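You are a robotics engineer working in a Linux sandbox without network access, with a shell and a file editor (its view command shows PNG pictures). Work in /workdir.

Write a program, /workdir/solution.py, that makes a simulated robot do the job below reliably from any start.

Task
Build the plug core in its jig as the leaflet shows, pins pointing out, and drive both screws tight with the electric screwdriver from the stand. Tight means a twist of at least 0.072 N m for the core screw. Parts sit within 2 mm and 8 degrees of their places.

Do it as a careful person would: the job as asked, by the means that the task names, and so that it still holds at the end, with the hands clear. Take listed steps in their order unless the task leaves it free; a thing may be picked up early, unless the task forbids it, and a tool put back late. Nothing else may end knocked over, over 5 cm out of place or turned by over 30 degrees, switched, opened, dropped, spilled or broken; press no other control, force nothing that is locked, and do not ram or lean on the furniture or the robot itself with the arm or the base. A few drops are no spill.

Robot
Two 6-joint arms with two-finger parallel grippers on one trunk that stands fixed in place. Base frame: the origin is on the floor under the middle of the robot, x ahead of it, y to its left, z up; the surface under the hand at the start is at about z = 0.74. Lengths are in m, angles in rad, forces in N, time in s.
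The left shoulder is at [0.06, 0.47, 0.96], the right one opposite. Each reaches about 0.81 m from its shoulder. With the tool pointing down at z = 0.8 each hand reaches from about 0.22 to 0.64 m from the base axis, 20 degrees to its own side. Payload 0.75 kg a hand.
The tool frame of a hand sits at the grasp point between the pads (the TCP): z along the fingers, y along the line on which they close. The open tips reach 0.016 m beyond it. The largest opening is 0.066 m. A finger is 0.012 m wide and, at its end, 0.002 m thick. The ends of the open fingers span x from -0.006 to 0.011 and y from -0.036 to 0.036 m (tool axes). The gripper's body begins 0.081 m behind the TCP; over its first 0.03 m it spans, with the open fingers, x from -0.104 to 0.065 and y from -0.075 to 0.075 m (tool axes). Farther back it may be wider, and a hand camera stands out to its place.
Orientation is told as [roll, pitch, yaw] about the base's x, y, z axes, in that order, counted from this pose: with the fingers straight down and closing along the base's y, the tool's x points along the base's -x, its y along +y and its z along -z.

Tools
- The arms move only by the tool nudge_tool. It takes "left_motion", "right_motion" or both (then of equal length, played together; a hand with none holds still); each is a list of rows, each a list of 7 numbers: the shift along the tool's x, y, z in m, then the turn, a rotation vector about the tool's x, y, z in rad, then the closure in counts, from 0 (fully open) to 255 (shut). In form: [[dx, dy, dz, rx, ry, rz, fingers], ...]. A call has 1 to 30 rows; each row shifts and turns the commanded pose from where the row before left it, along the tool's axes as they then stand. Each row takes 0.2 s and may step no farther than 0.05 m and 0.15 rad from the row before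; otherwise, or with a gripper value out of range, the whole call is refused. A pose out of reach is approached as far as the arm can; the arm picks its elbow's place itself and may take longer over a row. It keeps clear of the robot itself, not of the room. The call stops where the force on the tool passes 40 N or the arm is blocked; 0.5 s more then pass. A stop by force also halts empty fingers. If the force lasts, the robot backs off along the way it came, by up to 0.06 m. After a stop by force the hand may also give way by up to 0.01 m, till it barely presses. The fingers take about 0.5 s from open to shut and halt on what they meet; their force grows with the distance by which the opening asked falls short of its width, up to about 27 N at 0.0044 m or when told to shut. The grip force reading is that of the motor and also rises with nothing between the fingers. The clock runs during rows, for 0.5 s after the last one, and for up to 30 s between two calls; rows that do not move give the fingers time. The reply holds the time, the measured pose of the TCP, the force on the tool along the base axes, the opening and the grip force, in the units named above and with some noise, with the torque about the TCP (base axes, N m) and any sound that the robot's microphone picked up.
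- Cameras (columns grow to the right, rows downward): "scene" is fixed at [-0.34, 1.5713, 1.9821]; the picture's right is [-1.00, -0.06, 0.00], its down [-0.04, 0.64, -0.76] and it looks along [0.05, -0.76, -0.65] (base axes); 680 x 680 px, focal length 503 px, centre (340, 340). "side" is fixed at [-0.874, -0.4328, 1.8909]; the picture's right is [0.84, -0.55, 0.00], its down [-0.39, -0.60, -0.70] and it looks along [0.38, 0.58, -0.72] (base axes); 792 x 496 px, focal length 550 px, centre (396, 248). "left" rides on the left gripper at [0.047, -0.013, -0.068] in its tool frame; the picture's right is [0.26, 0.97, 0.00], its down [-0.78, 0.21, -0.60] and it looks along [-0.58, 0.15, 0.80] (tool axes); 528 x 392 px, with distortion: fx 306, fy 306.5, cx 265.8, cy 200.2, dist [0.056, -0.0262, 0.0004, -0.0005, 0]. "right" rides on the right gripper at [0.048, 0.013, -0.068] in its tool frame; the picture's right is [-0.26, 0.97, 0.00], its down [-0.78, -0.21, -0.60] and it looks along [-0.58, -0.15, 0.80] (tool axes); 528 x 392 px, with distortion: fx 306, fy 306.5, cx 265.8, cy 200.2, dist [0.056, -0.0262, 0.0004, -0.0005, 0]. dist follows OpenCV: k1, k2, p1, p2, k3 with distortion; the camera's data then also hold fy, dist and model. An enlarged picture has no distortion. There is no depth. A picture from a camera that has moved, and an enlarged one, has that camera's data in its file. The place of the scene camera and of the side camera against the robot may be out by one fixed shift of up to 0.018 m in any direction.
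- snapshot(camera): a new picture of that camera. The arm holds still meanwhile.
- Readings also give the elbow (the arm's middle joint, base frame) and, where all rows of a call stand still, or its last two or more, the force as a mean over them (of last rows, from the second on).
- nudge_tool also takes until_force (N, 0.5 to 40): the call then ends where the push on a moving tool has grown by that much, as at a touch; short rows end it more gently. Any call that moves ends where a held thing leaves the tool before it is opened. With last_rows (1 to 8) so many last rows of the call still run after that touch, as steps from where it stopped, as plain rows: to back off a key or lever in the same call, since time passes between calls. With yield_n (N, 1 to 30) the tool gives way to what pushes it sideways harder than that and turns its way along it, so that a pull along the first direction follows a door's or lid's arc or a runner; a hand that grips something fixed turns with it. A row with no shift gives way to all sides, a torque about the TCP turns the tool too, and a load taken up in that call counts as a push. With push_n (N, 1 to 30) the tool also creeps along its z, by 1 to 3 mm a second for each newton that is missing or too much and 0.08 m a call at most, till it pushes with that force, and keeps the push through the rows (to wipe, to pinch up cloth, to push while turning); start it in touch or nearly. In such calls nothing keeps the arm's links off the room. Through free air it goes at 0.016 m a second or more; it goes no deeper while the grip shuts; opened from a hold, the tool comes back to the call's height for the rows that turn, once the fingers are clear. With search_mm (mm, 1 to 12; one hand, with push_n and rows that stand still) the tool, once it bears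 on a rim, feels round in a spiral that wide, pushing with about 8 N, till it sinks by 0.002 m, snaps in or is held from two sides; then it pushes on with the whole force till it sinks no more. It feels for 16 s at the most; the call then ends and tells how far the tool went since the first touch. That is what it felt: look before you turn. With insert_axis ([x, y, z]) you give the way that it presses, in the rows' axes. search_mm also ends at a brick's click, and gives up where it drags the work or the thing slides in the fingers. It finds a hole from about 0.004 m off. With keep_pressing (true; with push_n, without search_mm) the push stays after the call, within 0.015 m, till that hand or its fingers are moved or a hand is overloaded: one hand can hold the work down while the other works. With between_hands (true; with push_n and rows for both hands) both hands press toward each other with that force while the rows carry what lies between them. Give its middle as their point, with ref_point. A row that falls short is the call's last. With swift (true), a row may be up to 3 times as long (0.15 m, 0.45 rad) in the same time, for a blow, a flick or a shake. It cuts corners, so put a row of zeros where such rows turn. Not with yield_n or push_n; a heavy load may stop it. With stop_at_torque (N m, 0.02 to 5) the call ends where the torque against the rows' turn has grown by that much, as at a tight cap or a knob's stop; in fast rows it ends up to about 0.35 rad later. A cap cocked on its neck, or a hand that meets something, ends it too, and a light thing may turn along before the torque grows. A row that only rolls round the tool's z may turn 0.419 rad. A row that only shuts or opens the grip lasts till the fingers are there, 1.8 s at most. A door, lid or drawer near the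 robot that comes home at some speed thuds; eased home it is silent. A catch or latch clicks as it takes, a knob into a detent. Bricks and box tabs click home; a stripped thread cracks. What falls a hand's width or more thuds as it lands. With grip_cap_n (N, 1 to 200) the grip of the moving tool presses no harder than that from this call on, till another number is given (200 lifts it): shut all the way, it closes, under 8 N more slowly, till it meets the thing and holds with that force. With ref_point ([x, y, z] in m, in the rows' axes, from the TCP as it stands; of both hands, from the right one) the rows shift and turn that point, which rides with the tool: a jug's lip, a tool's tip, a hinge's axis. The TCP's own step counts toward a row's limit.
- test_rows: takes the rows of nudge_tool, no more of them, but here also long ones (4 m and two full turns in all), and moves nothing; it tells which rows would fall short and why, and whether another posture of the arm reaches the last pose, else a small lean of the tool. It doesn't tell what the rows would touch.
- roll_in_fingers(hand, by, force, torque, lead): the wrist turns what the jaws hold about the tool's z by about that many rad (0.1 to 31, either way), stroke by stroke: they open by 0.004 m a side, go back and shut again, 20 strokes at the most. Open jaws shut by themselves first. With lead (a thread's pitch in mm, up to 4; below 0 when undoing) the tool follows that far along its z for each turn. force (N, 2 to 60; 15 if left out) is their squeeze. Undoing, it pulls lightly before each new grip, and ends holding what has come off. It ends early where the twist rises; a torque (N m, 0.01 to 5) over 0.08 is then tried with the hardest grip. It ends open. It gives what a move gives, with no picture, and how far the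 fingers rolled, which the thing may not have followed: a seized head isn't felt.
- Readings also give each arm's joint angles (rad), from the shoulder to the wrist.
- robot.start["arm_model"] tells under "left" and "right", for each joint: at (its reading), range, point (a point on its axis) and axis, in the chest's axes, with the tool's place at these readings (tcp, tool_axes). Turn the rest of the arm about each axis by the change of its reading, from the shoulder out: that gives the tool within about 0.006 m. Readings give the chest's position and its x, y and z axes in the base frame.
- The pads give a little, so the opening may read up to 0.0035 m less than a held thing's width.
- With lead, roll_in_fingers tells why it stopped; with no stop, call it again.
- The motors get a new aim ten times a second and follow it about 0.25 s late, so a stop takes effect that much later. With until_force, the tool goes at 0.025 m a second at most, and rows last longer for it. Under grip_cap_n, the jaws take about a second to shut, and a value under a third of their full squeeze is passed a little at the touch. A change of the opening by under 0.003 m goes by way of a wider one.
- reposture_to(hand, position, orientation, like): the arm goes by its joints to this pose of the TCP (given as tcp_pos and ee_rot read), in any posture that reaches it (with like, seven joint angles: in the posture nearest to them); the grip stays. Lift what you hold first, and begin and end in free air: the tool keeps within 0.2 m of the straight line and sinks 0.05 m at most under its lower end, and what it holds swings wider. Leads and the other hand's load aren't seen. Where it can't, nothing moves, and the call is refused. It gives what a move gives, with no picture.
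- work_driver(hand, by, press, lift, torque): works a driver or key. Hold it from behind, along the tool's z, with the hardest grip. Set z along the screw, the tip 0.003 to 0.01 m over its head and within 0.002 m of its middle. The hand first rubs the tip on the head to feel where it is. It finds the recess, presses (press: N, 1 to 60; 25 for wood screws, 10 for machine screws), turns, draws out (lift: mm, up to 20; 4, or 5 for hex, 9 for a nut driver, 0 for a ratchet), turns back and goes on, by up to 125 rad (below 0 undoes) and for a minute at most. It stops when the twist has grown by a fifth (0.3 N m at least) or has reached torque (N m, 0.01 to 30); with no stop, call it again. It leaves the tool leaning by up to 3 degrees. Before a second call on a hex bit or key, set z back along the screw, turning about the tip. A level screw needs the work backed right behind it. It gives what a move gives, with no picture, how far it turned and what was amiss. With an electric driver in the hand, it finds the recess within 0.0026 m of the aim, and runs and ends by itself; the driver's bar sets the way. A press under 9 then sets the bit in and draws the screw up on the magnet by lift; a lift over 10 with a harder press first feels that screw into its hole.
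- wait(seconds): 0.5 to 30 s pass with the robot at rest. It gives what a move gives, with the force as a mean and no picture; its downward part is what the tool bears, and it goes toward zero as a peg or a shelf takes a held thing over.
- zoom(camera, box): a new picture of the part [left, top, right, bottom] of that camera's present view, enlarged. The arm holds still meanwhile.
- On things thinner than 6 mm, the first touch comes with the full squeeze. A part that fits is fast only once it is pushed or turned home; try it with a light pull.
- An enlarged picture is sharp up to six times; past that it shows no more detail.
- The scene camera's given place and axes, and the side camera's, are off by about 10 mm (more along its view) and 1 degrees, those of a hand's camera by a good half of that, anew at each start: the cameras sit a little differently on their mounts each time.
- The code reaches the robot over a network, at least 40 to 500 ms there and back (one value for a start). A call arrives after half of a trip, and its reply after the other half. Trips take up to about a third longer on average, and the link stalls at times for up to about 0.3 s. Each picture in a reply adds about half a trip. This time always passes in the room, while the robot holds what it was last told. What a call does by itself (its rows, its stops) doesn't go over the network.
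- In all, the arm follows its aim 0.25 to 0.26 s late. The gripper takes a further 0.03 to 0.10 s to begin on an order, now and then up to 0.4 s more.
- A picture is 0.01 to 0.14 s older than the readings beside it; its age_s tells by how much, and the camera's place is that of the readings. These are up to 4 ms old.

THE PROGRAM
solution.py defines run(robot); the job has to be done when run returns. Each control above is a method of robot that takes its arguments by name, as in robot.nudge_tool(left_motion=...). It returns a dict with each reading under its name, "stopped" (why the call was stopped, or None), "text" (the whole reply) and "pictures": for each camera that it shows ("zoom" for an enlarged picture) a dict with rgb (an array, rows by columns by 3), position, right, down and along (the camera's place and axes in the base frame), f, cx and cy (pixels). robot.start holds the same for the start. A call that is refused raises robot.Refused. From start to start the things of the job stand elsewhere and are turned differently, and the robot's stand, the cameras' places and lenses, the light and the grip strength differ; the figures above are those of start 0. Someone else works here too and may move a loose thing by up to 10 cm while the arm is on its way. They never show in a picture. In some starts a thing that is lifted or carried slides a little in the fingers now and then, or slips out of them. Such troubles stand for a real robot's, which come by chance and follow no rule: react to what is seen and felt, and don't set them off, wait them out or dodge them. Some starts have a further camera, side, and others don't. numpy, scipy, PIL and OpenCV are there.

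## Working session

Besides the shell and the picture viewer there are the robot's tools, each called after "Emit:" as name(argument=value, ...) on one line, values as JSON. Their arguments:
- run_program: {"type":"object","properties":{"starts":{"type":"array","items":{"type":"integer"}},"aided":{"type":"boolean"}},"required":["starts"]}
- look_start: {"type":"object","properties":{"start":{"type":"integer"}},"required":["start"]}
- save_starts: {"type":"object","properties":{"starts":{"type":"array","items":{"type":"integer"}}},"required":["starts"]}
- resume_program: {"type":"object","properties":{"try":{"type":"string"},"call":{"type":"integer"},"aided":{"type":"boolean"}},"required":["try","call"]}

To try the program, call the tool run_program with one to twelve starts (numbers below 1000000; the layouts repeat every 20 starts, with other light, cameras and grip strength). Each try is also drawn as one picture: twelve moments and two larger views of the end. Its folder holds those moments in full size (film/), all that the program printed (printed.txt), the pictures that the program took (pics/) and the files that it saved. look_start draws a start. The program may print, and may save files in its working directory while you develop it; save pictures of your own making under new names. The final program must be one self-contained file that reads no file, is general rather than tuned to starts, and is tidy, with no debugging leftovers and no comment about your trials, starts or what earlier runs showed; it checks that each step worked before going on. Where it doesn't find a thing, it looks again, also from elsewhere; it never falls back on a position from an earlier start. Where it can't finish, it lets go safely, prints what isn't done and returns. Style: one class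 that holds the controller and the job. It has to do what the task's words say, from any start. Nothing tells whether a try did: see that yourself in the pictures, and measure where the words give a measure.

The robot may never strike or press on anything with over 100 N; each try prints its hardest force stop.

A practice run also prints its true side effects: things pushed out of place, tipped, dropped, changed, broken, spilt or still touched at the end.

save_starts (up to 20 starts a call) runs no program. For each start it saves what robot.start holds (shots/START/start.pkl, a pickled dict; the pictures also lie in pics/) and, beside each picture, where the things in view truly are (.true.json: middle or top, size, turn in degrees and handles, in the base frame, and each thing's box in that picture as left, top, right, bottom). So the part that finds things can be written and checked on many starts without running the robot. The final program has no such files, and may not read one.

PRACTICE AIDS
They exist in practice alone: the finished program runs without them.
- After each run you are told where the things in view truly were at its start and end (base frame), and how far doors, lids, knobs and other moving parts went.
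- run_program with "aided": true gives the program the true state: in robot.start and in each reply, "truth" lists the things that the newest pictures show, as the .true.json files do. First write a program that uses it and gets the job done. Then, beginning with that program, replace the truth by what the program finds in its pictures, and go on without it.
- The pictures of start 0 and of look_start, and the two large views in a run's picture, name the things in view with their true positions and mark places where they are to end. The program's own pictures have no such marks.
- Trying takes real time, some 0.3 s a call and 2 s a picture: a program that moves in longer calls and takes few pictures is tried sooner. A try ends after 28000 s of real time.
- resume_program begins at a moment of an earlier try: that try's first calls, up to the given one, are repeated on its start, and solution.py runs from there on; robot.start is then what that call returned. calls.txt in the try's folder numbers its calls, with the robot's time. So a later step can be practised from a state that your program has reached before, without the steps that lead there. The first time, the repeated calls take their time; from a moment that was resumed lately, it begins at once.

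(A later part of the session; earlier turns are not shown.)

```bash
cd /workdir && sed -n 30,140p src/c_vision.py; cat src/d_arm.py
```

```text
def in_front(loop):
    """The part of a polygon that lies in front of the camera."""
    kept = []
    for a, b in zip(loop, np.roll(loop, -1, 0)):
        if a[2] >= NEAR:
            kept.append(a)
        if (a[2] >= NEAR) != (b[2] >= NEAR):
            kept.append(a + (b - a) * (NEAR - a[2]) / (b[2] - a[2]))
    return np.array(kept).reshape(-1, 3)


def render(picture, bodies, ground):
    """Flat colours, inverse depth and body number at each pixel, for bodies posed in the camera's frame."""
    height, width = picture["rgb"].shape[:2]
    nearness = np.zeros((height, width), np.float32)
    face_at = np.zeros((height, width), np.int32)
    colours, owners = [ground], [-1]
    across = ((np.arange(width) - picture["centre"][0]) / picture["f"]).astype(np.float32)
    down = ((np.arange(height) - picture["centre"][1]) / picture["f"]).astype(np.float32)
    for number, body in enumerate(bodies):
        model, pose = body["model"], body["pose"]
        points = apply(pose, model["points"])
        pixels = project(picture, points)
        normals = model["normal"] @ pose[:3, :3].T
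        offsets = np.sum(normals * apply(pose, model["centre"]), 1)
        cut = points[:, 2].min() < NEAR
        if not cut and (np.any(pixels.max(0) < 0) or np.any(pixels.min(0) > (width, height))):
            continue
        for face in np.flatnonzero(offsets < -1e-6):
            loops = [project(picture, in_front(points[s])) if cut else pixels[s] for s in model["loops"][face]]
            if not len(loops[0]):
                continue
            x0, y0 = np.maximum(loops[0].min(0), 0).astype(int)
            x1, y1 = np.minimum(loops[0].max(0) + 2, (width, height)).astype(int)
            if x0 >= x1 or y0 >= y1:
                continue
            mask = np.zeros((y1 - y0, x1 - x0), np.uint8)
            cv2.fillPoly(mask, [((p - (x0, y0)) * 16).astype(np.int32) for p in loops if len(p)], 1, shift=4)
            a, b, c = (normals[face] / offsets[face]).tolist()
            depths = np.maximum(points[model["loops"][face][0], 2], NEAR)
            plane = np.clip(a * across[x0:x1] + (b * down[y0:y1, None] + c), 1 / depths.max(), 1 / depths.min())
            nearer = (mask > 0) & (plane > nearness[y0:y1, x0:x1])
            nearness[y0:y1, x0:x1][nearer] = plane[nearer]
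            face_at[y0:y1, x0:x1][nearer] = len(colours)
            colours.append(model["colour"][face])
            owners.append(number)
    return np.array(colours, np.float32)[face_at], nearness, np.array(owners, np.float32)[face_at]


def visible_edges(picture, body, drawing, spacing=5.0):
    """Points on the body's edges that should show, with the change of colour expected across each."""
    colours, nearness, _ = drawing
    model, pose = body["model"], body["pose"]
    start, end = apply(pose, model["start"]), apply(pose, model["end"])
    facing = [np.sum(model[side] @ pose[:3, :3].T * (start + end), 1) < 0 for side in ("one side", "other side")]
    sharp = np.sum(model["one side"] * model["other side"], 1) < 0.75
    shown = (facing[0] != facing[1]) | (facing[0] & facing[1] & sharp)
    lengths = np.minimum(length(project(picture, end) - project(picture, start)), 600) * shown
    ends = np.cumsum(lengths)
    along = np.arange(spacing / 2, ends[-1], spacing)
    edge = np.searchsorted(ends, along)
    share = ((ends[edge] - along) / lengths[edge])[:, None]
    local = model["start"][edge] * share + model["end"][edge] * (1 - share)
    points = apply(pose, local)
    pixels = project(picture, points)
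    tangent = unit(project(picture, points + 0.01 * (end - start)[edge]) - pixels)
    normal = tangent[:, ::-1] * (1, -1)
    found = {"local": local, "pixel": pixels, "normal": normal, "trust": model["trust"][edge],
             "change": np.zeros_like(local)}
    if not len(local):
        return found
    sides = pixels[:, None] + normal[:, None] * np.array([-1.6, 1.6])[:, None]
    colour = sample(colours, sides, cv2.INTER_NEAREST)
    change = colour[:, 1] - colour[:, 0]
    nearest = 1 / np.maximum(sample(nearness, sides, cv2.INTER_NEAREST).min(1), 1e-3)
    keep = (length(change) > 0.15 * length(colour.mean(1)) + 6) & (points[:, 2] > NEAR)
    keep &= points[:, 2] < nearest * (1 + 3 / picture["f"]) + 0.5 * MM
    keep &= np.all((pixels > 3) & (pixels < np.array(colours.shape[1::-1]) - 4), 1)
    if "known" in picture:
        keep &= sample(picture["known"]["edges"], project(picture["known"], points)) < 0.5
    found["change"] = unit(change)
    return {key: value[keep] for key, value in found.items()}


def edge_candidates(picture, edges, reach):
    """For each edge point the offsets (pixels along its normal) and strengths of the likeliest edges."""
    offsets = np.arange(-reach - 2, reach + 3)
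    normal = edges["normal"][:, None]
    line = edges["pixel"][:, None] + normal * offsets[:, None]
    profile = sum(sample(picture["rgb"], line + k * normal[..., ::-1] * (1, -1)) for k in (-2, -1, 0, 1, 2)) / 5
    slope = profile[:, 2:] - profile[:, :-2]
    rise = np.einsum("nkc,nc->nk", slope, edges["change"])
    before, here, after = rise[:, :-2], rise[:, 1:-1], rise[:, 2:]
    contrast = np.maximum(here, 0) ** 2 / (length(slope[:, 1:-1]) + 1) / (length(profile[:, 2:-2]) + 60)
    strength = np.where((here > before) & (here >= after), contrast ** 2 / (contrast ** 2 + 0.06 ** 2), 0)
    place = offsets[2:-2] + 0.5 * (after - before) / np.maximum(2 * here - before - after, 1e-6)
    best = np.argsort(-strength, 1)[:, :4]
    return np.clip(np.take_along_axis(place, best, 1), -99, 99), np.take_along_axis(strength, best, 1)


def edge_jacobian(picture, points, normal, pose):
    """How far edge points move along their normals (pixels) per step of the pose that carries them."""
    pull = np.c_[normal, -np.sum(normal * points[:, :2], 1) / points[:, 2]] * picture["f"] / points[:, 2:]
    return np.hstack([pull @ pose[:3, :3], np.cross(points - pose[:3, 3], pull) @ pose[:3, :3]])


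def refine(picture, bodies, groups, ground, reaches=(10, 4)):
    """Fits bodies to the picture's edges, moving them in place.

# ---------------------------------------------------------------- the arms

UPPER_ARM, FOREARM, HAND = 0.30594, 0.30, 0.19974
SHOULDERS = {"left": np.array([0.06, 0.47, 0.96]), "right": np.array([0.06, -0.47, 0.96])}
STRAIGHTEST = 0.3
LOWEST = np.array([-2.0, -1.2, STRAIGHTEST + 0.05, -2.9, 0.25, -2.9])
HIGHEST = np.array([2.0, 1.38, 2.6, 2.9, 2.1, 2.9])
PLAY = np.array([4.5, 11.0, 4.5, 2.5, 1.0, 3.0]) * 0.001
PLAY_PER_NEWTON = np.array([0, 1.8, 0, 0, 0, 0]) * 0.001
STIFFNESS = np.array([90.0, 265.0, 227.0, 90.0, 90.0, 15.0])
TIP = np.array([4.2, 0.0, 15.5]) * MM
PLATFORM_TOP, PLATFORM_EDGE = 0.83, 0.178


def forward(hand, joints):
    """The tool's pose for the angles of waist, shoulder, elbow and the three wrist joints."""
    upper_arm = about_z(joints[0]) @ about_y(joints[1])
    forearm = upper_arm @ about_y(joints[2])
    tool = forearm @ about_z(joints[3]) @ about_y(joints[4]) @ about_z(joints[5])
    return frame(tool, SHOULDERS[hand] + UPPER_ARM * upper_arm[:, 2] + FOREARM * forearm[:, 2] + HAND * tool[:, 2])


def backward(hand, poses):
    """Joint angles for one or many poses of the tool; the arm points at those out of reach."""
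    wrist = poses[..., :3, 3] - HAND * poses[..., :3, 2] - SHOULDERS[hand]
    span = length(wrist)
    waist = np.arctan2(wrist[..., 1], wrist[..., 0])
    elbow = np.arccos(np.clip((span ** 2 - UPPER_ARM ** 2 - FOREARM ** 2) / (2 * UPPER_ARM * FOREARM), -1, 1))
    elbow = np.maximum(elbow, STRAIGHTEST)
    shoulder = (np.arccos(wrist[..., 2] / span)
                - np.arctan2(FOREARM * np.sin(elbow), UPPER_ARM + FOREARM * np.cos(elbow)))
    forearm = Rotation.from_euler("ZY", np.stack([waist, shoulder + elbow], -1)).as_matrix()
    rest = forearm.swapaxes(-1, -2) @ poses[..., :3, :3]
    return np.stack([waist, shoulder, elbow, np.arctan2(rest[..., 1, 2], rest[..., 0, 2]),
                     np.arccos(np.clip(rest[..., 2, 2], -1, 1)), np.arctan2(rest[..., 2, 1], -rest[..., 2, 0])], -1)


def arm_jacobian(hand, joints, point):
    """How a point of the tool shifts and the tool turns (base axes) per radian of each joint."""
    rotation, pivot, axes, pivots = np.eye(3), SHOULDERS[hand], [], []
    for angle, axis, link in zip(joints, (2, 1, 1, 2, 1, 2), (0, UPPER_ARM, FOREARM, 0, 0, HAND)):
        rotation = rotation @ (about_z if axis == 2 else about_y)(angle)
        axes.append(rotation[:, axis])
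        pivots.append(pivot)
        pivot = pivot + link * rotation[:, 2]
    return np.hstack([np.cross(axes, pivot + rotation @ point - pivots), axes]).T


def gap_between(pose, goal, point):
    return np.r_[apply(goal, point) - apply(pose, point), turn_vector(goal[:3, :3] @ pose[:3, :3].T)]


def sag(hand, joints, load=0.0):
    """By how much the joints rest off their aim under the arm's own weight and a load (N) at the fingertips."""
    weight = np.array([0, 10.5, 8.5, 7.0, 7.0, 7.0])
    torques = weight * arm_jacobian(hand, joints, (-0.015, 0, -0.11))[2] + load * arm_jacobian(hand, joints, TIP)[2]
    return -torques / STIFFNESS


def joint_errors(joints, errors):
    """What the joint readings lack: a constant for each, and the bending of shoulder and elbow."""
    forearm = FOREARM * np.sin(joints[..., 1] + joints[..., 2])
    levers = np.stack([UPPER_ARM * np.sin(joints[..., 1]) + forearm, forearm], -1)
    return errors[:6] + levers * errors[6:8] @ np.eye(6)[1:3]


def true_pose(hand, joints, errors):
    """The tool's pose given the errors of the joints, of the hand's mounting, and a shift for the rest."""
    return shifted(moved(forward(hand, joints + joint_errors(joints, errors)), errors[8:14]), errors[14:])


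def strain(joints, slack=0.0):
    """A cost that rises near the ends of the joints' ranges and is infinite beyond them."""
    room = np.minimum(joints - LOWEST, HIGHEST - joints)
    return np.where(room.min(-1) > -min(slack, 0.05), 2 * np.sum(np.maximum(1 - room / 0.3, 0) ** 2, -1), np.inf)


def wrist_turn(name, start, end):
    """The cost of turning the wrist between two postures; the driver must not be swung over."""
    return (end - start) ** 2 @ (0, 0, 0, 1 if name == "driver" else 0.02, 0, 0.01)


def hand_pose(tip, heading, pitch):
    """The tool with its fingertips at a point; with pitch they lean away from the camera's side."""
    rotation = about_z(heading) @ about_y(-pitch) @ FINGERS_DOWN
    return frame(rotation, tip - rotation @ TIP)


def raised(pose, height):
    return shifted(pose, height * UP)


def hand_points(opening):
    """Points on the fingertips, the fingers and the rest of the hand, in the tool's frame."""
    def fingers(heights):
        rims = [np.c_[finger_section(z, opening, side), [z] * 4] for z in heights for side in (1, -1)]
        return np.vstack([(rim * k + np.roll(rim, 1, 0) * (3 - k)) / 3 for rim in rims for k in range(3)])

    rail = lattice((-30, -5, 20), np.linspace(-75, 75, 9), (-81, -105))
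    bracket = lattice((-104, -85, -65, -45), (-22, 0, 22), (-96, -120))
    camera = lattice((35, 62), (-28, -9, 9, 28), (-62, -95))
    wrist = np.vstack([np.c_[arc(35, count=8), [z] * 8] for z in range(-220, -110, 20)])
    return [points * MM for points in (fingers((15.5, 13, 10.5, 8, 5.5, 3)), fingers(range(-72, 1, 9)),
                                       np.vstack([rail, bracket, camera, wrist]))]


def forearm_points(hand, joints):
    """Points along the underside of the forearm, for many postures."""
    waist, shoulder, forearm = joints[:, :1], joints[:, 1:2], joints[:, 1:2] + joints[:, 2:3]
    along = np.linspace(0, FOREARM, 12)
    out = UPPER_ARM * np.sin(shoulder) + along * np.sin(forearm)
    up = UPPER_ARM * np.cos(shoulder) + along * np.cos(forearm) - 0.035
    return np.concatenate([np.stack([out * np.cos(waist) - side * np.sin(waist),
                                     out * np.sin(waist) + side * np.cos(waist), up], -1)
                           for side in (-0.03, 0, 0.03)], 1) + SHOULDERS[hand]


# ---------------------------------------------------------------- room to move

def height_maps(bodies):
    """Heights over the bench in cells of a millimetre, widened by 0, 3, 10 and 22 cells."""
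    above = frame(np.diag([1.0, -1.0, -1.0]), (0.45, 0, TABLE + 200))
    sheet = {"rgb": np.zeros((1600, 900, 0)), "f": 200 / MM, "centre": np.array([450.0, 800.0])}
    nearness = render(sheet, [dict(body, pose=inverse(above) @ body["pose"]) for body in bodies], GREEN)[1]
    heights = np.maximum(above[2, 3] - 1 / np.maximum(nearness, 1e-3), TABLE).astype(np.float32)
    maps = [cv2.dilate(heights, np.ones((2 * cells + 1,) * 2, np.uint8)) for cells in (0, 3, 10, 22)]
    for widened, cells in zip(maps, (2, 2, 5, 25)):
        widened[:, :int(PLATFORM_EDGE / MM) + cells] = PLATFORM_TOP
    return maps


def height_under(heights, points):
    columns = np.clip(np.rint(points[..., 0] / MM).astype(int), 0, heights.shape[1] - 1)
    rows = np.clip(np.rint(800 - points[..., 1] / MM).astype(int), 0, heights.shape[0] - 1)
    return heights[rows, columns]


def carried(poses, points):
    return points @ poses[:, :3, :3].swapaxes(1, 2) + poses[:, None, :3, 3]


def headroom(heights, poses, points):
    """For each pose, how far the lowest of the points that it carries is above what lies under it."""
    placed = carried(poses, points)
    return np.min(placed[..., 2] - height_under(heights, placed), 1)


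def platform_gaps(hand, joints, opening):
    """For each posture, how far the robot takes its hand to be from its own platform."""
    placed = carried(np.array([forward(hand, angles) for angles in joints]), np.vstack(hand_points(opening)))
    return np.maximum(placed[..., 0] - PLATFORM_EDGE, placed[..., 2] - PLATFORM_TOP).min(1)


# ---------------------------------------------------------------- ways to lie and to be held

ALIKE_AFTER = {"fork": 180, "divider": 180, "cutout": 180, "screw": 30, "tray": 180, "stand": 180}
SIDES = [(0, 0), (90, 0), (-90, 0), (180, 0), (0, -90), (0, 90)]
RESTS = {"fork": SIDES[:2] + SIDES[3:5], "divider": SIDES[:2], "carrier": SIDES[:5], "cutout": SIDES[:2] + SIDES[5:],
         "screw": [(83.2, 0), (180, 0), (0, 0)], "driver": SIDES[1:3] + SIDES[4:],
         "shell": SIDES[::3], "cover": SIDES[::3]}
PAD = TIP - 5 * MM * UP
TIP_CORNERS = TIP + np.array([(-5, 0, 0), (5, 0, 0)]) * MM


def symmetries(kind):
    """The moves after which a thing is the same as before."""
    flips = [np.eye(4)] + [UPSIDE_DOWN] * (kind in ("divider", "cutout"))
    return [frame(about_z(angle * DEG)) @ flip for flip in flips for angle in range(0, 360, ALIKE_AFTER.get(kind, 360))]


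def laid_down(kind, rotation):
    """The thing in that attitude on a floor at z = 0, with its middle over the origin."""
    points = SHAPES[kind]["points"] @ rotation.T
    return frame(rotation, -np.r_[points.mean(0)[:2], points[:, 2].min()])


def laid_flat(pose, rest, floor):
    """The pose nearest to the given one in which a thing has that attitude on a floor of that height."""
    on_floor = pose @ inverse(rest)
    return frame(about_z(yaw_of(on_floor)), (*on_floor[:2, 3], floor)) @ rest


def resting_poses(kind):
    return [laid_down(kind, turn(np.r_[tilt, 0] * DEG)) for tilt in RESTS.get(kind, SIDES[:1])]


def leaning_poses(kind):
    """Attitudes some 25 degrees apart in which a thing may have come to lean against something."""
    tilts = (20, 160) if size_of(kind) > 0.04 else range(15, 91 if kind in ("divider", "cutout") else 166, 25)
    sides = {"screw": 1, "fork": 180, "divider": 180, "cutout": 180}.get(kind, 360)
    return [laid_down(kind, turn((tilt * DEG, 0, 0)) @ about_z(side * DEG)) for tilt in tilts
            for side in np.arange(0, sides, min(60, 25 / np.sin(tilt * DEG)))]


def skewed(angle):
    """A sideways lean of the hand about its pads, in degrees; a part follows it when the fingers shut."""
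    return frame(turn((angle * DEG, 0, 0)), PAD) @ frame(None, -PAD)


def grips(across, width, cost, middle, leans, *levels):
    """Ways to pinch a thing along `across`, with the pads at `middle` (mm): the tool's pose, width and cost.

    A level is a direction that may be up, and how high the fingertips then are over the middle;
    the hand leans from the first such direction by each of the angles given.
    """
    up, ways = levels[0][0], []
    for side, lean in itertools.product((1, -1), leans):
        back = turn(lean * DEG * across) @ up
        rotation = np.c_[np.cross(back, side * across), side * across, -back]
        corners = (TIP_CORNERS - PAD) @ rotation.T
        pad = np.array(middle) * MM + sum((level * MM - min(corners @ way)) * way for way, level in levels)
        camera_low = rotation[:, 0] @ up < 0 and len(levels) == 1
        ways.append((frame(rotation, pad - rotation @ PAD), width, cost + (lean / (25 if camera_low else 40)) ** 2))
    return ways


def block_grips(size, middle, costs):
    """Grips on a block that has any side up, and those by which it can be tipped over onto the next side."""
    def level(up, depth):
        half = abs(up @ size) / 2
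        return up, max(half - depth, 0.8 - half)

    ways = []
    for across, width, cost in zip(np.eye(3), size, costs):
        for up in [turn(angle * DEG * across).round() @ np.roll(across, 1) for angle in range(0, 360, 90)]:
            if cost is None:
                break
            ways += grips(across, width, cost, middle, range(-48, 49, 6 if up[2] else 16), level(up, 8))
            ways += grips(across, width, cost + 2, middle, range(-48, 49, 8) if up[2] else (), level(up, 5.5))
            ways += grips(across, width, cost + 1, middle, range(36, 55, 3),
                          level(up, 10.5), level(np.cross(across, up), 10.5))
    return ways


def round_grips(width, height, closings, cost):
    """Grips on an upright round thing; `cost` rises with the turn away from closing along its y."""
    return [way for closing in closings
            for way in grips(about_z(closing * DEG)[:, 0], width, cost[0] + cost[1] * abs(closing - 90),
                             (0, 0, height), range(-48, 49, 6), (UP, 0))]


def tabled(ways):
    return dict(zip(("pose", "width", "cost"), map(np.array, zip(*ways))))


def grip_table():
    ways = {kind: block_grips((*FOOTPRINTS[kind], 16), (0, 0, 8), costs) for kind, costs in
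            (("fork", (0, 3, 2)), ("divider", (0, None, 1)), ("cutout", (1, 0, 1)), ("carrier", (None, 0, 0)))}
    # At some leans of the hand, a screw's head hides its shank from the camera.
    ways["screw"] = [(pose, width, cost + 2 * (0.29 < pose[2, 0] < 0.66)) for pose, width, cost in
                     block_grips((8.6, 8.6, 11), (0, 0, 15.5), (0, None, None))
                     + round_grips(8.6, 13, range(30, 180, 30), (0, 0))]
    ways["shell"] = (round_grips(50, 2.5, (80, 90, 100), (0, 0.02)) + round_grips(50, 4.7, range(40, 141, 10), (1.5, 0))
                     + grips(np.eye(3)[1], 24, 2, (29, 0, 4.7), range(-48, 49, 6), (UP, 0)))
    ways["cover"] = round_grips(50, 7, range(40, 141, 10), (0, 0.01)) + round_grips(50, 11, (60, 90, 120), (2, 0))
    ways["core"] = ways["shell"] + round_grips(50, 13, range(40, 141, 10), (3, 0.01))
    ways["driver"] = [(hand_pose(0.135 * UP, heading * DEG, pitch * DEG), 42, abs(pitch + 72) / 30 + heading % 180 / 9)
                      for heading in range(0, 360, 90) for pitch in range(-90, -64, 5)]
    ways["holder"] = grips(np.eye(3)[1], 0, 0, (*POCKETS["second fork"], 10), (-12, 0, 12), (UP, 0))
    return {kind: tabled(rows) for kind, rows in ways.items()}


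GRIPS = grip_table()


def makeshift_grips(kind, pose):
    """Ways to pinch a thing from above just as it lies; they serve to move it, not to fit it."""
    points = apply(pose, np.vstack(np.linspace(SHAPES[kind]["start"], SHAPES[kind]["end"], 30))) / MM
    centre = apply(pose, carried(GRIPS[kind]["pose"], PAD[None]).mean((0, 1))) / MM
    level, ways = pose[:3, np.argmin(abs(pose[2, :3]))], []
    for angle, shift in itertools.product(range(0, 180, 15), (0, -4, 4, -8, 8)):
        across, along, _ = about_z(np.arctan2(level[1], level[0]) + angle * DEG).T
        between = points[abs((points - centre) @ along - shift) < 5.5] - centre
        if len(between) and np.ptp(between @ along) > 3:
            middle = centre + shift * along + (min(between @ across) + max(between @ across)) / 2 * across
            ways += grips(across, round(np.ptp(between @ across)), min(angle % 90, -angle % 90) / 8 + abs(shift) / 4,
                          middle, range(-48, 49, 12), (UP, max(between[:, 2].min() + 0.8, -5)))
    return tabled([(inverse(pose) @ tool, width, cost) for tool, width, cost in ways if width < 58])
```

```bash
cd /workdir && sed -n 1,330p src/e_job.py
```

```text
# ---------------------------------------------------------------- the job

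# The leaflet's steps in their order: each part, what it goes into, and where.
SEATS = {
    "shell": ("jig", at(0, 0, JIG_FLOOR)),
    "first fork": ("shell", at(5.95, 6.78, SLOT_FLOOR)),
    "second fork": ("shell", at(5.95, -6.78, SLOT_FLOOR)),
    "divider": ("shell", at(5.45, 0, SLOT_FLOOR)),
    "cutout": ("shell", at(-14.05, 0, SLOT_FLOOR)),
    "carrier": ("shell", at(26.5, 0, SLOT_FLOOR)),
    "cover": ("shell", at(0, 0, SHELL_FLANGE)),
    "first screw": ("cover", at(0, SCREW_HOLE, 4)),
    "second screw": ("cover", at(0, -SCREW_HOLE, 4)),
}
STEPS = tuple(SEATS)
# Once it is screwed shut, a core that has left its jig is put back as a whole.
SEATS["core"] = SEATS["shell"]
SEAT_DEPTHS = {"shell": 6, "fork": 8, "divider": 8, "cutout": 8, "carrier": 8, "cover": 4, "screw": 12, "core": 6}
GUIDED = 4
ENTRY_TILTS = {"shell": (1.5, 1.5), "fork": (9, 3.5), "divider": (10, 3), "cutout": (5, 6), "carrier": (4, 5),
               "cover": (-1, -1), "screw": (5, 5), "core": (1.5, 1.5)}
SCREWS = ("first screw", "second screw")
DRIVER_SOCKET = at(0, 0, 6)
DRIVER_TURNS = np.array([0, 15, -15, 45, -45, 90, -90, 135, -135, 180])
DRIVER_WEIGHT, DRIVING_PRESS = 2.5, 16.0
COLOURS = {"holder": "orange", "tray": "blue", "stand": "pale", "jig": "pale", "shell": "grey", "cover": "grey",
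           "cutout": "pale", "fork": "brass", "divider": "black", "carrier": "black", "screw": "black",
           "driver": "black", "core": "grey"}
BOLTED = ("stand", "jig")
FIXTURES = ("holder", "tray", *BOLTED)
NAMES = (*FIXTURES, *SEATS, "driver", "leaflet")

ARM_DOUBT = np.r_[np.array([1.2, 1.2, 1.5, 2.5, 2.5, 2.5]) * DEG, 0.02, 0.02, spread(1.5, 1.5, 1.5, 0.5, 0.5, 0.5),
                  np.full(3, 1.0 * MM)]
FAR, CLOSE, OFFERED = spread(15, 15, 10, 3, 3, 4), spread(5, 5, 2, 0.2, 0.2, 3), spread(6, 6, 6, 3, 3, 3)
SEATED, UNPROVEN = spread(0.5, 0.5, 0.003, 0.01, 0.01, 2), spread(0.4, 0.4, 2, 2, 2, 3)
THREADED, LOOSE = spread(0.25, 0.25, 3, 0.01, 0.01, 0.01), spread(3, 3, 0.15, 3, 3, 6)
HELD, HELD_DRIVER = spread(1.5, 0.3, 0.15, 0.4, 3, 1.5), spread(3, 0.3, 3, 0.3, 3, 0.5)
PINCHED, MEASURED = spread(0.2, 0.2, 0.01, 0.02, 0.02, 1.5), np.full(6, 1e-6)
LYING, LEANING = spread(1.5, 1.5, 0.3, 2, 2, 6), spread(1.5, 1.5, 0.3, 5, 5, 9)
POCKETED, TOTTERING = spread(0.7, 0.7, 0.1, 0.5, 0.5, 2.5), spread(0.7, 0.7, 0.3, 12, 12, 0.01)
TOUCH, BUMP = 3.0, 14.0
HOVER, ELBOW_ROOM = 0.035, 0.057
DETOUR = 8.0
# Where room is short, the fingers may stay higher (mm) and the hand may lean sideways (degrees).
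LEEWAYS = ((1, 0), (3.5, 0), (3.5, 12), (3.5, -12))
MEETING_POINT = np.array([0.32, 0, 1.06])
OPEN = 66.0


def worth(guess):
    """How well pictures bear out a guess at a part's pose; lying flat is likelier than leaning."""
    return evidence(guess["bodies"]) * (0.7 if guess["rest"] is None else 1)


class PlugCoreJob:
    """The controller of both arms and the job that they do.

    A step that goes wrong but can be tried again raises InterruptedError; RuntimeError ends the job.
    """

    def __init__(self, robot):
        self.robot = robot
        self.joints, self.aim, self.mount, self.nominal_mount = {}, {}, {}, {}
        self.bias = {hand: np.zeros(6) for hand in HANDS}
        self.lean = {hand: np.zeros(6) for hand in HANDS}
        self.closure = {hand: 0 for hand in HANDS}
        self.load = {hand: 0.0 for hand in HANDS}
        self.parked = set()
        self.take(robot.start)
        # One Kalman filter holds the errors of both arms and the places of all free-standing things.
        sizes = [len(ARM_DOUBT)] * 2 + [4] * len(NAMES)
        self.slots = dict(zip(HANDS + NAMES, np.split(np.arange(sum(sizes)), np.cumsum(sizes))))
        self.estimate = np.zeros(sum(sizes))
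        self.covariance = np.diag(np.r_[ARM_DOUBT, ARM_DOUBT, np.zeros(4 * len(NAMES))] ** 2)
        # What bears each thing (None if it stands free), its pose on that, and the socket's pose if it is in one.
        self.base, self.local, self.socket = {}, {}, {}
        self.done, self.loose, self.last_seen = set(), list(SCREWS), {}
        self.large_parts = ("shell", "cover")
        self.overviews = []
        self.setbacks, self.chance = 0, np.random.default_rng(0)

    # ------------------------------------------------------------ where things are

    def tool(self, hand):
        return true_pose(hand, self.joints[hand], self.estimate[self.slots[hand]])

    def camera(self, hand):
        return self.tool(hand) @ self.mount[hand]

    def joints_for(self, hand, poses):
        """The readings at which the tool truly has one or many poses."""
        errors = self.estimate[self.slots[hand]]
        joints = backward(hand, frame(None, -errors[14:]) @ poses @ inverse(moved(np.eye(4), errors[8:14])))
        return joints - joint_errors(joints - joint_errors(joints, errors), errors)

    def pose_of(self, name, estimate=None):
        if name in HANDS:
            return self.tool(name)
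        if self.base[name]:
            return self.pose_of(self.base[name]) @ self.local[name]
        place = (self.estimate if estimate is None else estimate)[self.slots[name]]
        return frame(about_z(place[3]), place[:3]) @ self.local[name]

    def stack_under(self, name):
        """The thing and all that bears it, from the bottom up."""
        return [*self.stack_under(self.base[name]), name] if self.base.get(name) else [name]

    def note_standing(self, name, pose, doubt=0.1, height_doubt=0.3 * MM):
        self.base[name], self.local[name], self.socket[name] = None, frame(pose[:3, :3]), None
        self.restart(self.slots[name], np.r_[pose[:3, 3], 0], [doubt, doubt, height_doubt, 10 * doubt])

    def restart(self, slot, values, doubts):
        self.estimate[slot] = values
        self.covariance[slot, :] = self.covariance[:, slot] = 0
        self.covariance[slot, slot] = np.square(doubts)

    def note_carried(self, name, base, pose):
        self.base[name], self.local[name], self.socket[name] = base, inverse(self.pose_of(base)) @ pose, None

    def note_seated(self, name, base, socket):
        self.base[name], self.local[name], self.socket[name] = base, socket, socket

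    def forget(self, name):
        self.last_seen[name] = self.middle_of(name)
        for other in [other for other in self.base if name in self.stack_under(other)]:
            del self.base[other]

    def learn(self, hand, name, seen, doubt):
        """Corrects the arm's errors and the thing's place by the pose in which the camera saw it."""
        def surprise(estimate):
            camera = true_pose(hand, self.joints[hand], estimate[self.slots[hand]]) @ self.mount[hand]
            return step_between(seen, inverse(camera) @ self.pose_of(name, estimate) @ inverse(self.local[name]))

        slot = self.slots[name]
        if name not in BOLTED:
            self.covariance[slot, slot] += np.square([1 * MM, 1 * MM, 0, 1 * DEG])
        along_sight = np.r_[0.004 * seen[:3, 3] @ seen[:3, :3], 0, 0, 0]
        noise = 9 * doubt + np.diag(spread(0.15, 0.15, 0.15, 0.4, 0.4, 0.3) ** 2) + np.outer(along_sight, along_sight)
        estimate, slopes = self.estimate, np.zeros((6, len(self.estimate)))
        for first in (True, False, False):
            gap = surprise(estimate)
            for index in np.r_[self.slots[hand], slot]:
                slopes[:, index] = (surprise(estimate + 1e-5 * (np.arange(len(estimate)) == index)) - gap) / 1e-5
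            was_moved = first and gap @ np.linalg.solve(slopes @ self.covariance @ slopes.T + noise, gap) > 25
            if was_moved and name not in BOLTED:
                self.covariance[slot, slot] += np.square([30 * MM, 30 * MM, 0, 20 * DEG])
            gain = self.covariance @ slopes.T @ np.linalg.inv(slopes @ self.covariance @ slopes.T + noise)
            estimate = self.estimate - gain @ (gap + slopes @ (self.estimate - estimate))
        self.estimate, self.covariance = estimate, self.covariance - gain @ slopes @ self.covariance
        self.covariance = (self.covariance + self.covariance.T) / 2

    # ------------------------------------------------------------ moving

    def take(self, reply):
        self.reading = reply
        for hand in HANDS:
            rotation = Rotation.from_euler("xyz", reply[hand + "_ee_rot"]).as_matrix() @ FINGERS_DOWN
            self.joints[hand] = backward(hand, frame(rotation, reply[hand + "_tcp_pos"]))

    def opening(self, hand):
        return self.reading[hand + "_width"] / MM

    def force(self, hand):
        """What pushes on the tool, the weight of what it carries aside."""
        felt = self.reading.get(hand + "_mean force", self.reading[hand + "_contact_force"])
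        return np.array(felt) + UP * self.weight_in(hand)

    def weight_in(self, hand):
        return DRIVER_WEIGHT * (self.base.get("driver") == hand)

    def aim_for(self, hand, joints):
        """The aim at which the joints, friction aside, come to rest at those angles."""
        return joints - sag(hand, joints, self.load[hand] + self.weight_in(hand)) + self.bias[hand]

    def reset_aim(self, hand):
        """Makes the commanded pose known, without moving far; stops and long runs of rows let it stray."""
        self.lean[hand], self.bias[hand], self.load[hand] = np.zeros(6), np.zeros(6), 0.0
        for height in range(0, 60, 5):
            pose = raised(forward(hand, self.aim_for(hand, self.joints[hand])), height * MM)
            angles = Rotation.from_matrix(pose[:3, :3] @ FINGERS_DOWN).as_euler("xyz")
            with contextlib.suppress(self.robot.Refused):
                self.take(self.robot.reposture_to(hand=hand, position=pose[:3, 3].tolist(), orientation=angles.tolist(),
                                                  like=list(self.reading[hand + "_joint angles"])))
                self.aim[hand] = backward(hand, pose)
                return
        raise RuntimeError(f"the {hand} arm cannot move from where it is")

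    def send(self, hand, aims):
        """Commands the joints' aims row by row."""
        rows = []
        for aim in aims:
            for count in itertools.count(2):
                poses = [forward(hand, joints) for joints in np.linspace(self.aim[hand], aim, count)]
                steps = np.array([step_between(*pair) for pair in zip(poses, poses[1:])])
                if length(steps[:, :3]).max() < 0.047 and length(steps[:, 3:]).max() < 0.145:
                    break
            rows += [step + [self.closure[hand]] for step in steps.tolist()]
            self.aim[hand] = aim
        for first in range(0, len(rows), 30):
            self.take(self.robot.nudge_tool(**{hand + "_motion": rows[first:first + 30]}))
            shortfalls = [text for key, text in self.reading.items() if key.startswith(hand + " hand out of reach")]
            for reason in filter(None, [self.reading["stopped"], *shortfalls]):
                self.reset_aim(hand)
                raise InterruptedError(reason)

    def steer(self, hand, route, free=True, extra=0.0):
        """Leads the joints along a route, aiming far enough ahead to overcome their friction.

        In free air, what the joints still lack afterwards is added to later aims.
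        """
        here, lean, aims = self.joints[hand], self.lean[hand], []
        play = PLAY + PLAY_PER_NEWTON * self.weight_in(hand)
        for joints in route:
            share = np.clip((joints - here) / (0.0006, 0.001, 0.002, 0.002, 0.002, 0.004), -1, 1)
            here, lean = joints, share * play + (1 - abs(share)) * lean
            aims.append(self.aim_for(hand, joints) + lean)
        self.send(hand, np.array(aims) + extra)
        ahead = here + lean - self.joints[hand]
        self.lean[hand] = np.clip(ahead, -play, play)
        if free and length(self.force(hand) * (0.4, 0.4, 1)) < TOUCH + 0.5:
            change = (ahead - self.lean[hand]) * (0.7, 0.7, 0.6, 0.4, 0.25, 0.4)
            self.bias[hand] = np.clip(self.bias[hand] + change, -0.025, 0.025)

    def approach(self, hand, goal, point=TIP, tolerance=0.7 * MM, tries=6, stride=8 * MM):
        """Brings a point of the tool straight to its goal, correcting by the readings on the way."""
        start = self.tool(hand)
        way = gap_between(start, goal, point)
        count = int(length(way[:3]) / stride) + 1
        for k in range(1, count + tries):
            share = min(k / count, 1)
            rotation = turn(share * way[3:]) @ start[:3, :3]
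            target = frame(rotation, apply(start, point) + share * way[:3] - rotation @ point)
            self.steer(hand, [self.joints_toward(hand, target, point)])
            if length(self.force(hand)) > BUMP:
                self.relax(hand)
                raise InterruptedError("the hand has met something")
            gap = gap_between(self.tool(hand), goal, point)
            if k >= count and length(gap[:3] * (1, 1, 0.7)) < tolerance and length(gap[3:]) < 20 * tolerance:
                break

    def lower(self, hand, goal, point=TIP, stride=2 * MM, touch=TOUCH):
        """Lets a point of the tool down till it is at its goal or something bears it."""
        def left():
            return -gap_between(self.tool(hand), goal, point)[2]

        weight = self.load[hand]
        for _ in range(int(left() / stride) + 8):
            before = left()
            if before < 0.7 * MM or self.force(hand)[2] > touch:
                break
            self.steer(hand, [self.joints_toward(hand, raised(goal, max(before - stride, 0)), point)], False)
            self.load[hand] -= 1.0 * (before - left() < 0.3 * min(before, 2 * MM))
        self.load[hand] = weight

    def press(self, hand, joints, force, rows=1):
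        """Holds the joints at those angles while the hand presses straight down with a force."""
        self.lean[hand], self.load[hand] = np.zeros(6), -force
        self.send(hand, [self.aim_for(hand, joints)] * rows)

    def relax(self, hand):
        """Takes the push off the joints, so that the arm stays put when the fingers open or shut."""
        self.press(hand, self.joints[hand], 0.0)

    def joints_toward(self, hand, goal, point):
        """Joints that put the point at its goal, sparing the sticky big joints where the wrist can do it."""
        gap = gap_between(self.tool(hand), goal, point)
        if length(gap[:3]) > 4 * MM or length(gap[3:]) > 3 * DEG:
            return self.joints_for(hand, goal)
        weights = 1 / spread(0.2, 0.2, 0.4, 0.6, 0.6, 0.6)
        slopes = arm_jacobian(hand, self.joints[hand], point) * weights[:, None]
        reluctance = np.array([0.006, 0.006, 0.003, 0.02, 0.02, 0.05]) ** -2
        return self.joints[hand] + np.linalg.solve(slopes.T @ slopes + np.diag(reluctance), slopes.T @ (gap * weights))

    def set_fingers(self, hand, opening):
        self.closure[hand] = int(round(255 * (1 - np.clip(opening / OPEN, 0, 1))))
        self.send(hand, [self.aim[hand]])

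    def obstacles(self, *ignored):
        return height_maps([{"model": SHAPES[kind_of(name)], "pose": self.pose_of(name)}
                            for name, base in self.base.items() if name not in ignored and base not in HANDS])

    def clearance(self, hand, poses, opening, maps):
        """For each pose of the tool, the room to spare under hand and forearm and before the robot's platform."""
        spare = [headroom(heights, poses, points) - margin * MM
                 for heights, points, margin in zip(maps, hand_points(opening), (0.6, 2, 7))]
        forearm = forearm_points(hand, backward(hand, poses))
        spare = np.min([*spare, np.min(forearm[..., 2] - height_under(maps[-1], forearm), 1)], 0)
        near, margin = poses[:, 0, 3] < PLATFORM_EDGE + 0.12, (4, 9, 0)[self.setbacks % 3] * MM
        if near.any():
            gaps = platform_gaps(hand, self.joints_for(hand, poses[near]), opening)
            spare[near] = np.minimum(spare[near], gaps - margin)
        return spare

    def route_to(self, hand, goal):
        """Joint angles, row by row, that lift the hand over what stands between it and the goal."""
        start, maps = self.tool(hand), self.obstacles()
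        errors = self.estimate[self.slots[hand]]
        load = [apply(self.local[name], SHAPES[kind_of(name)]["points"][::4])
                for name, base in self.base.items() if base == hand]
        best = (-np.inf, None)
        for rise, pull in sorted(itertools.product((0, 0.03, 0.06, 0.1, 0.15, 0.21, 0.28), (0, 0.05, 0.11)), key=sum):
            level = min(start[2, 3], goal[2, 3]) + rise
            up, down = (self.joints_for(hand, np.array([raised(pose, share * max(level - pose[2, 3], 0))
                                                        for share in (0, 0.33, 0.67, 1)])) for pose in (start, goal))
            middle = forward(hand, (up[-1] + down[-1]) / 2)
            middle = backward(hand, shifted(middle, pull * unit((SHOULDERS[hand] - middle[:3, 3]) * (1, 0.3, 0))))
            corners = np.vstack([up, np.r_[middle[:3], (up[-1, 3:] + down[-1, 3:]) / 2], down[::-1]])
            corners[1:-1] = np.clip(corners[1:-1], LOWEST - 0.1, HIGHEST + 0.03)
            effort = np.r_[0, np.cumsum(length(np.diff(corners, axis=0) / (0.07, 0.07, 0.12, 0.14, 0.14, 0.14)))]
            eased = np.sin(np.linspace(0, np.pi / 2, int(1.3 * effort[-1]) + 4)[1:]) ** 2 * effort[-1]
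            route, probes = (np.stack([np.interp(marks, effort, column) for column in corners.T], 1)
                             for marks in (eased, np.arange(0, effort[-1] + 0.2, 0.2)))
            poses = np.array([true_pose(hand, joints, errors) for joints in probes])
            tight, wide = (np.min([self.clearance(hand, poses, self.opening(hand), maps[k:])]
                                  + [headroom(maps[2 * k], poses, points) for points in load], 0) for k in (0, 1))
            from_ends = np.min([length(poses[:, :3, 3] - end[:3, 3]) + 0.1 * length(poses[:, :3, 0] - end[:3, 0])
                                for end in (start, goal)], 0)
            score = (10 * np.minimum(tight - min(tight[0], 0), 0).min()
                     + np.minimum(wide - 0.012, 0)[from_ends > 0.03].sum() / 100)
            best = max(best, (score, route), key=lambda option: option[0])
            if score == 0:
                break
        return best[1]

    def travel(self, hand, goal):
        other = HANDS[hand == "left"]
        if other not in self.parked and other not in self.base.values():
            self.park(other)
        self.parked.discard(hand)
```

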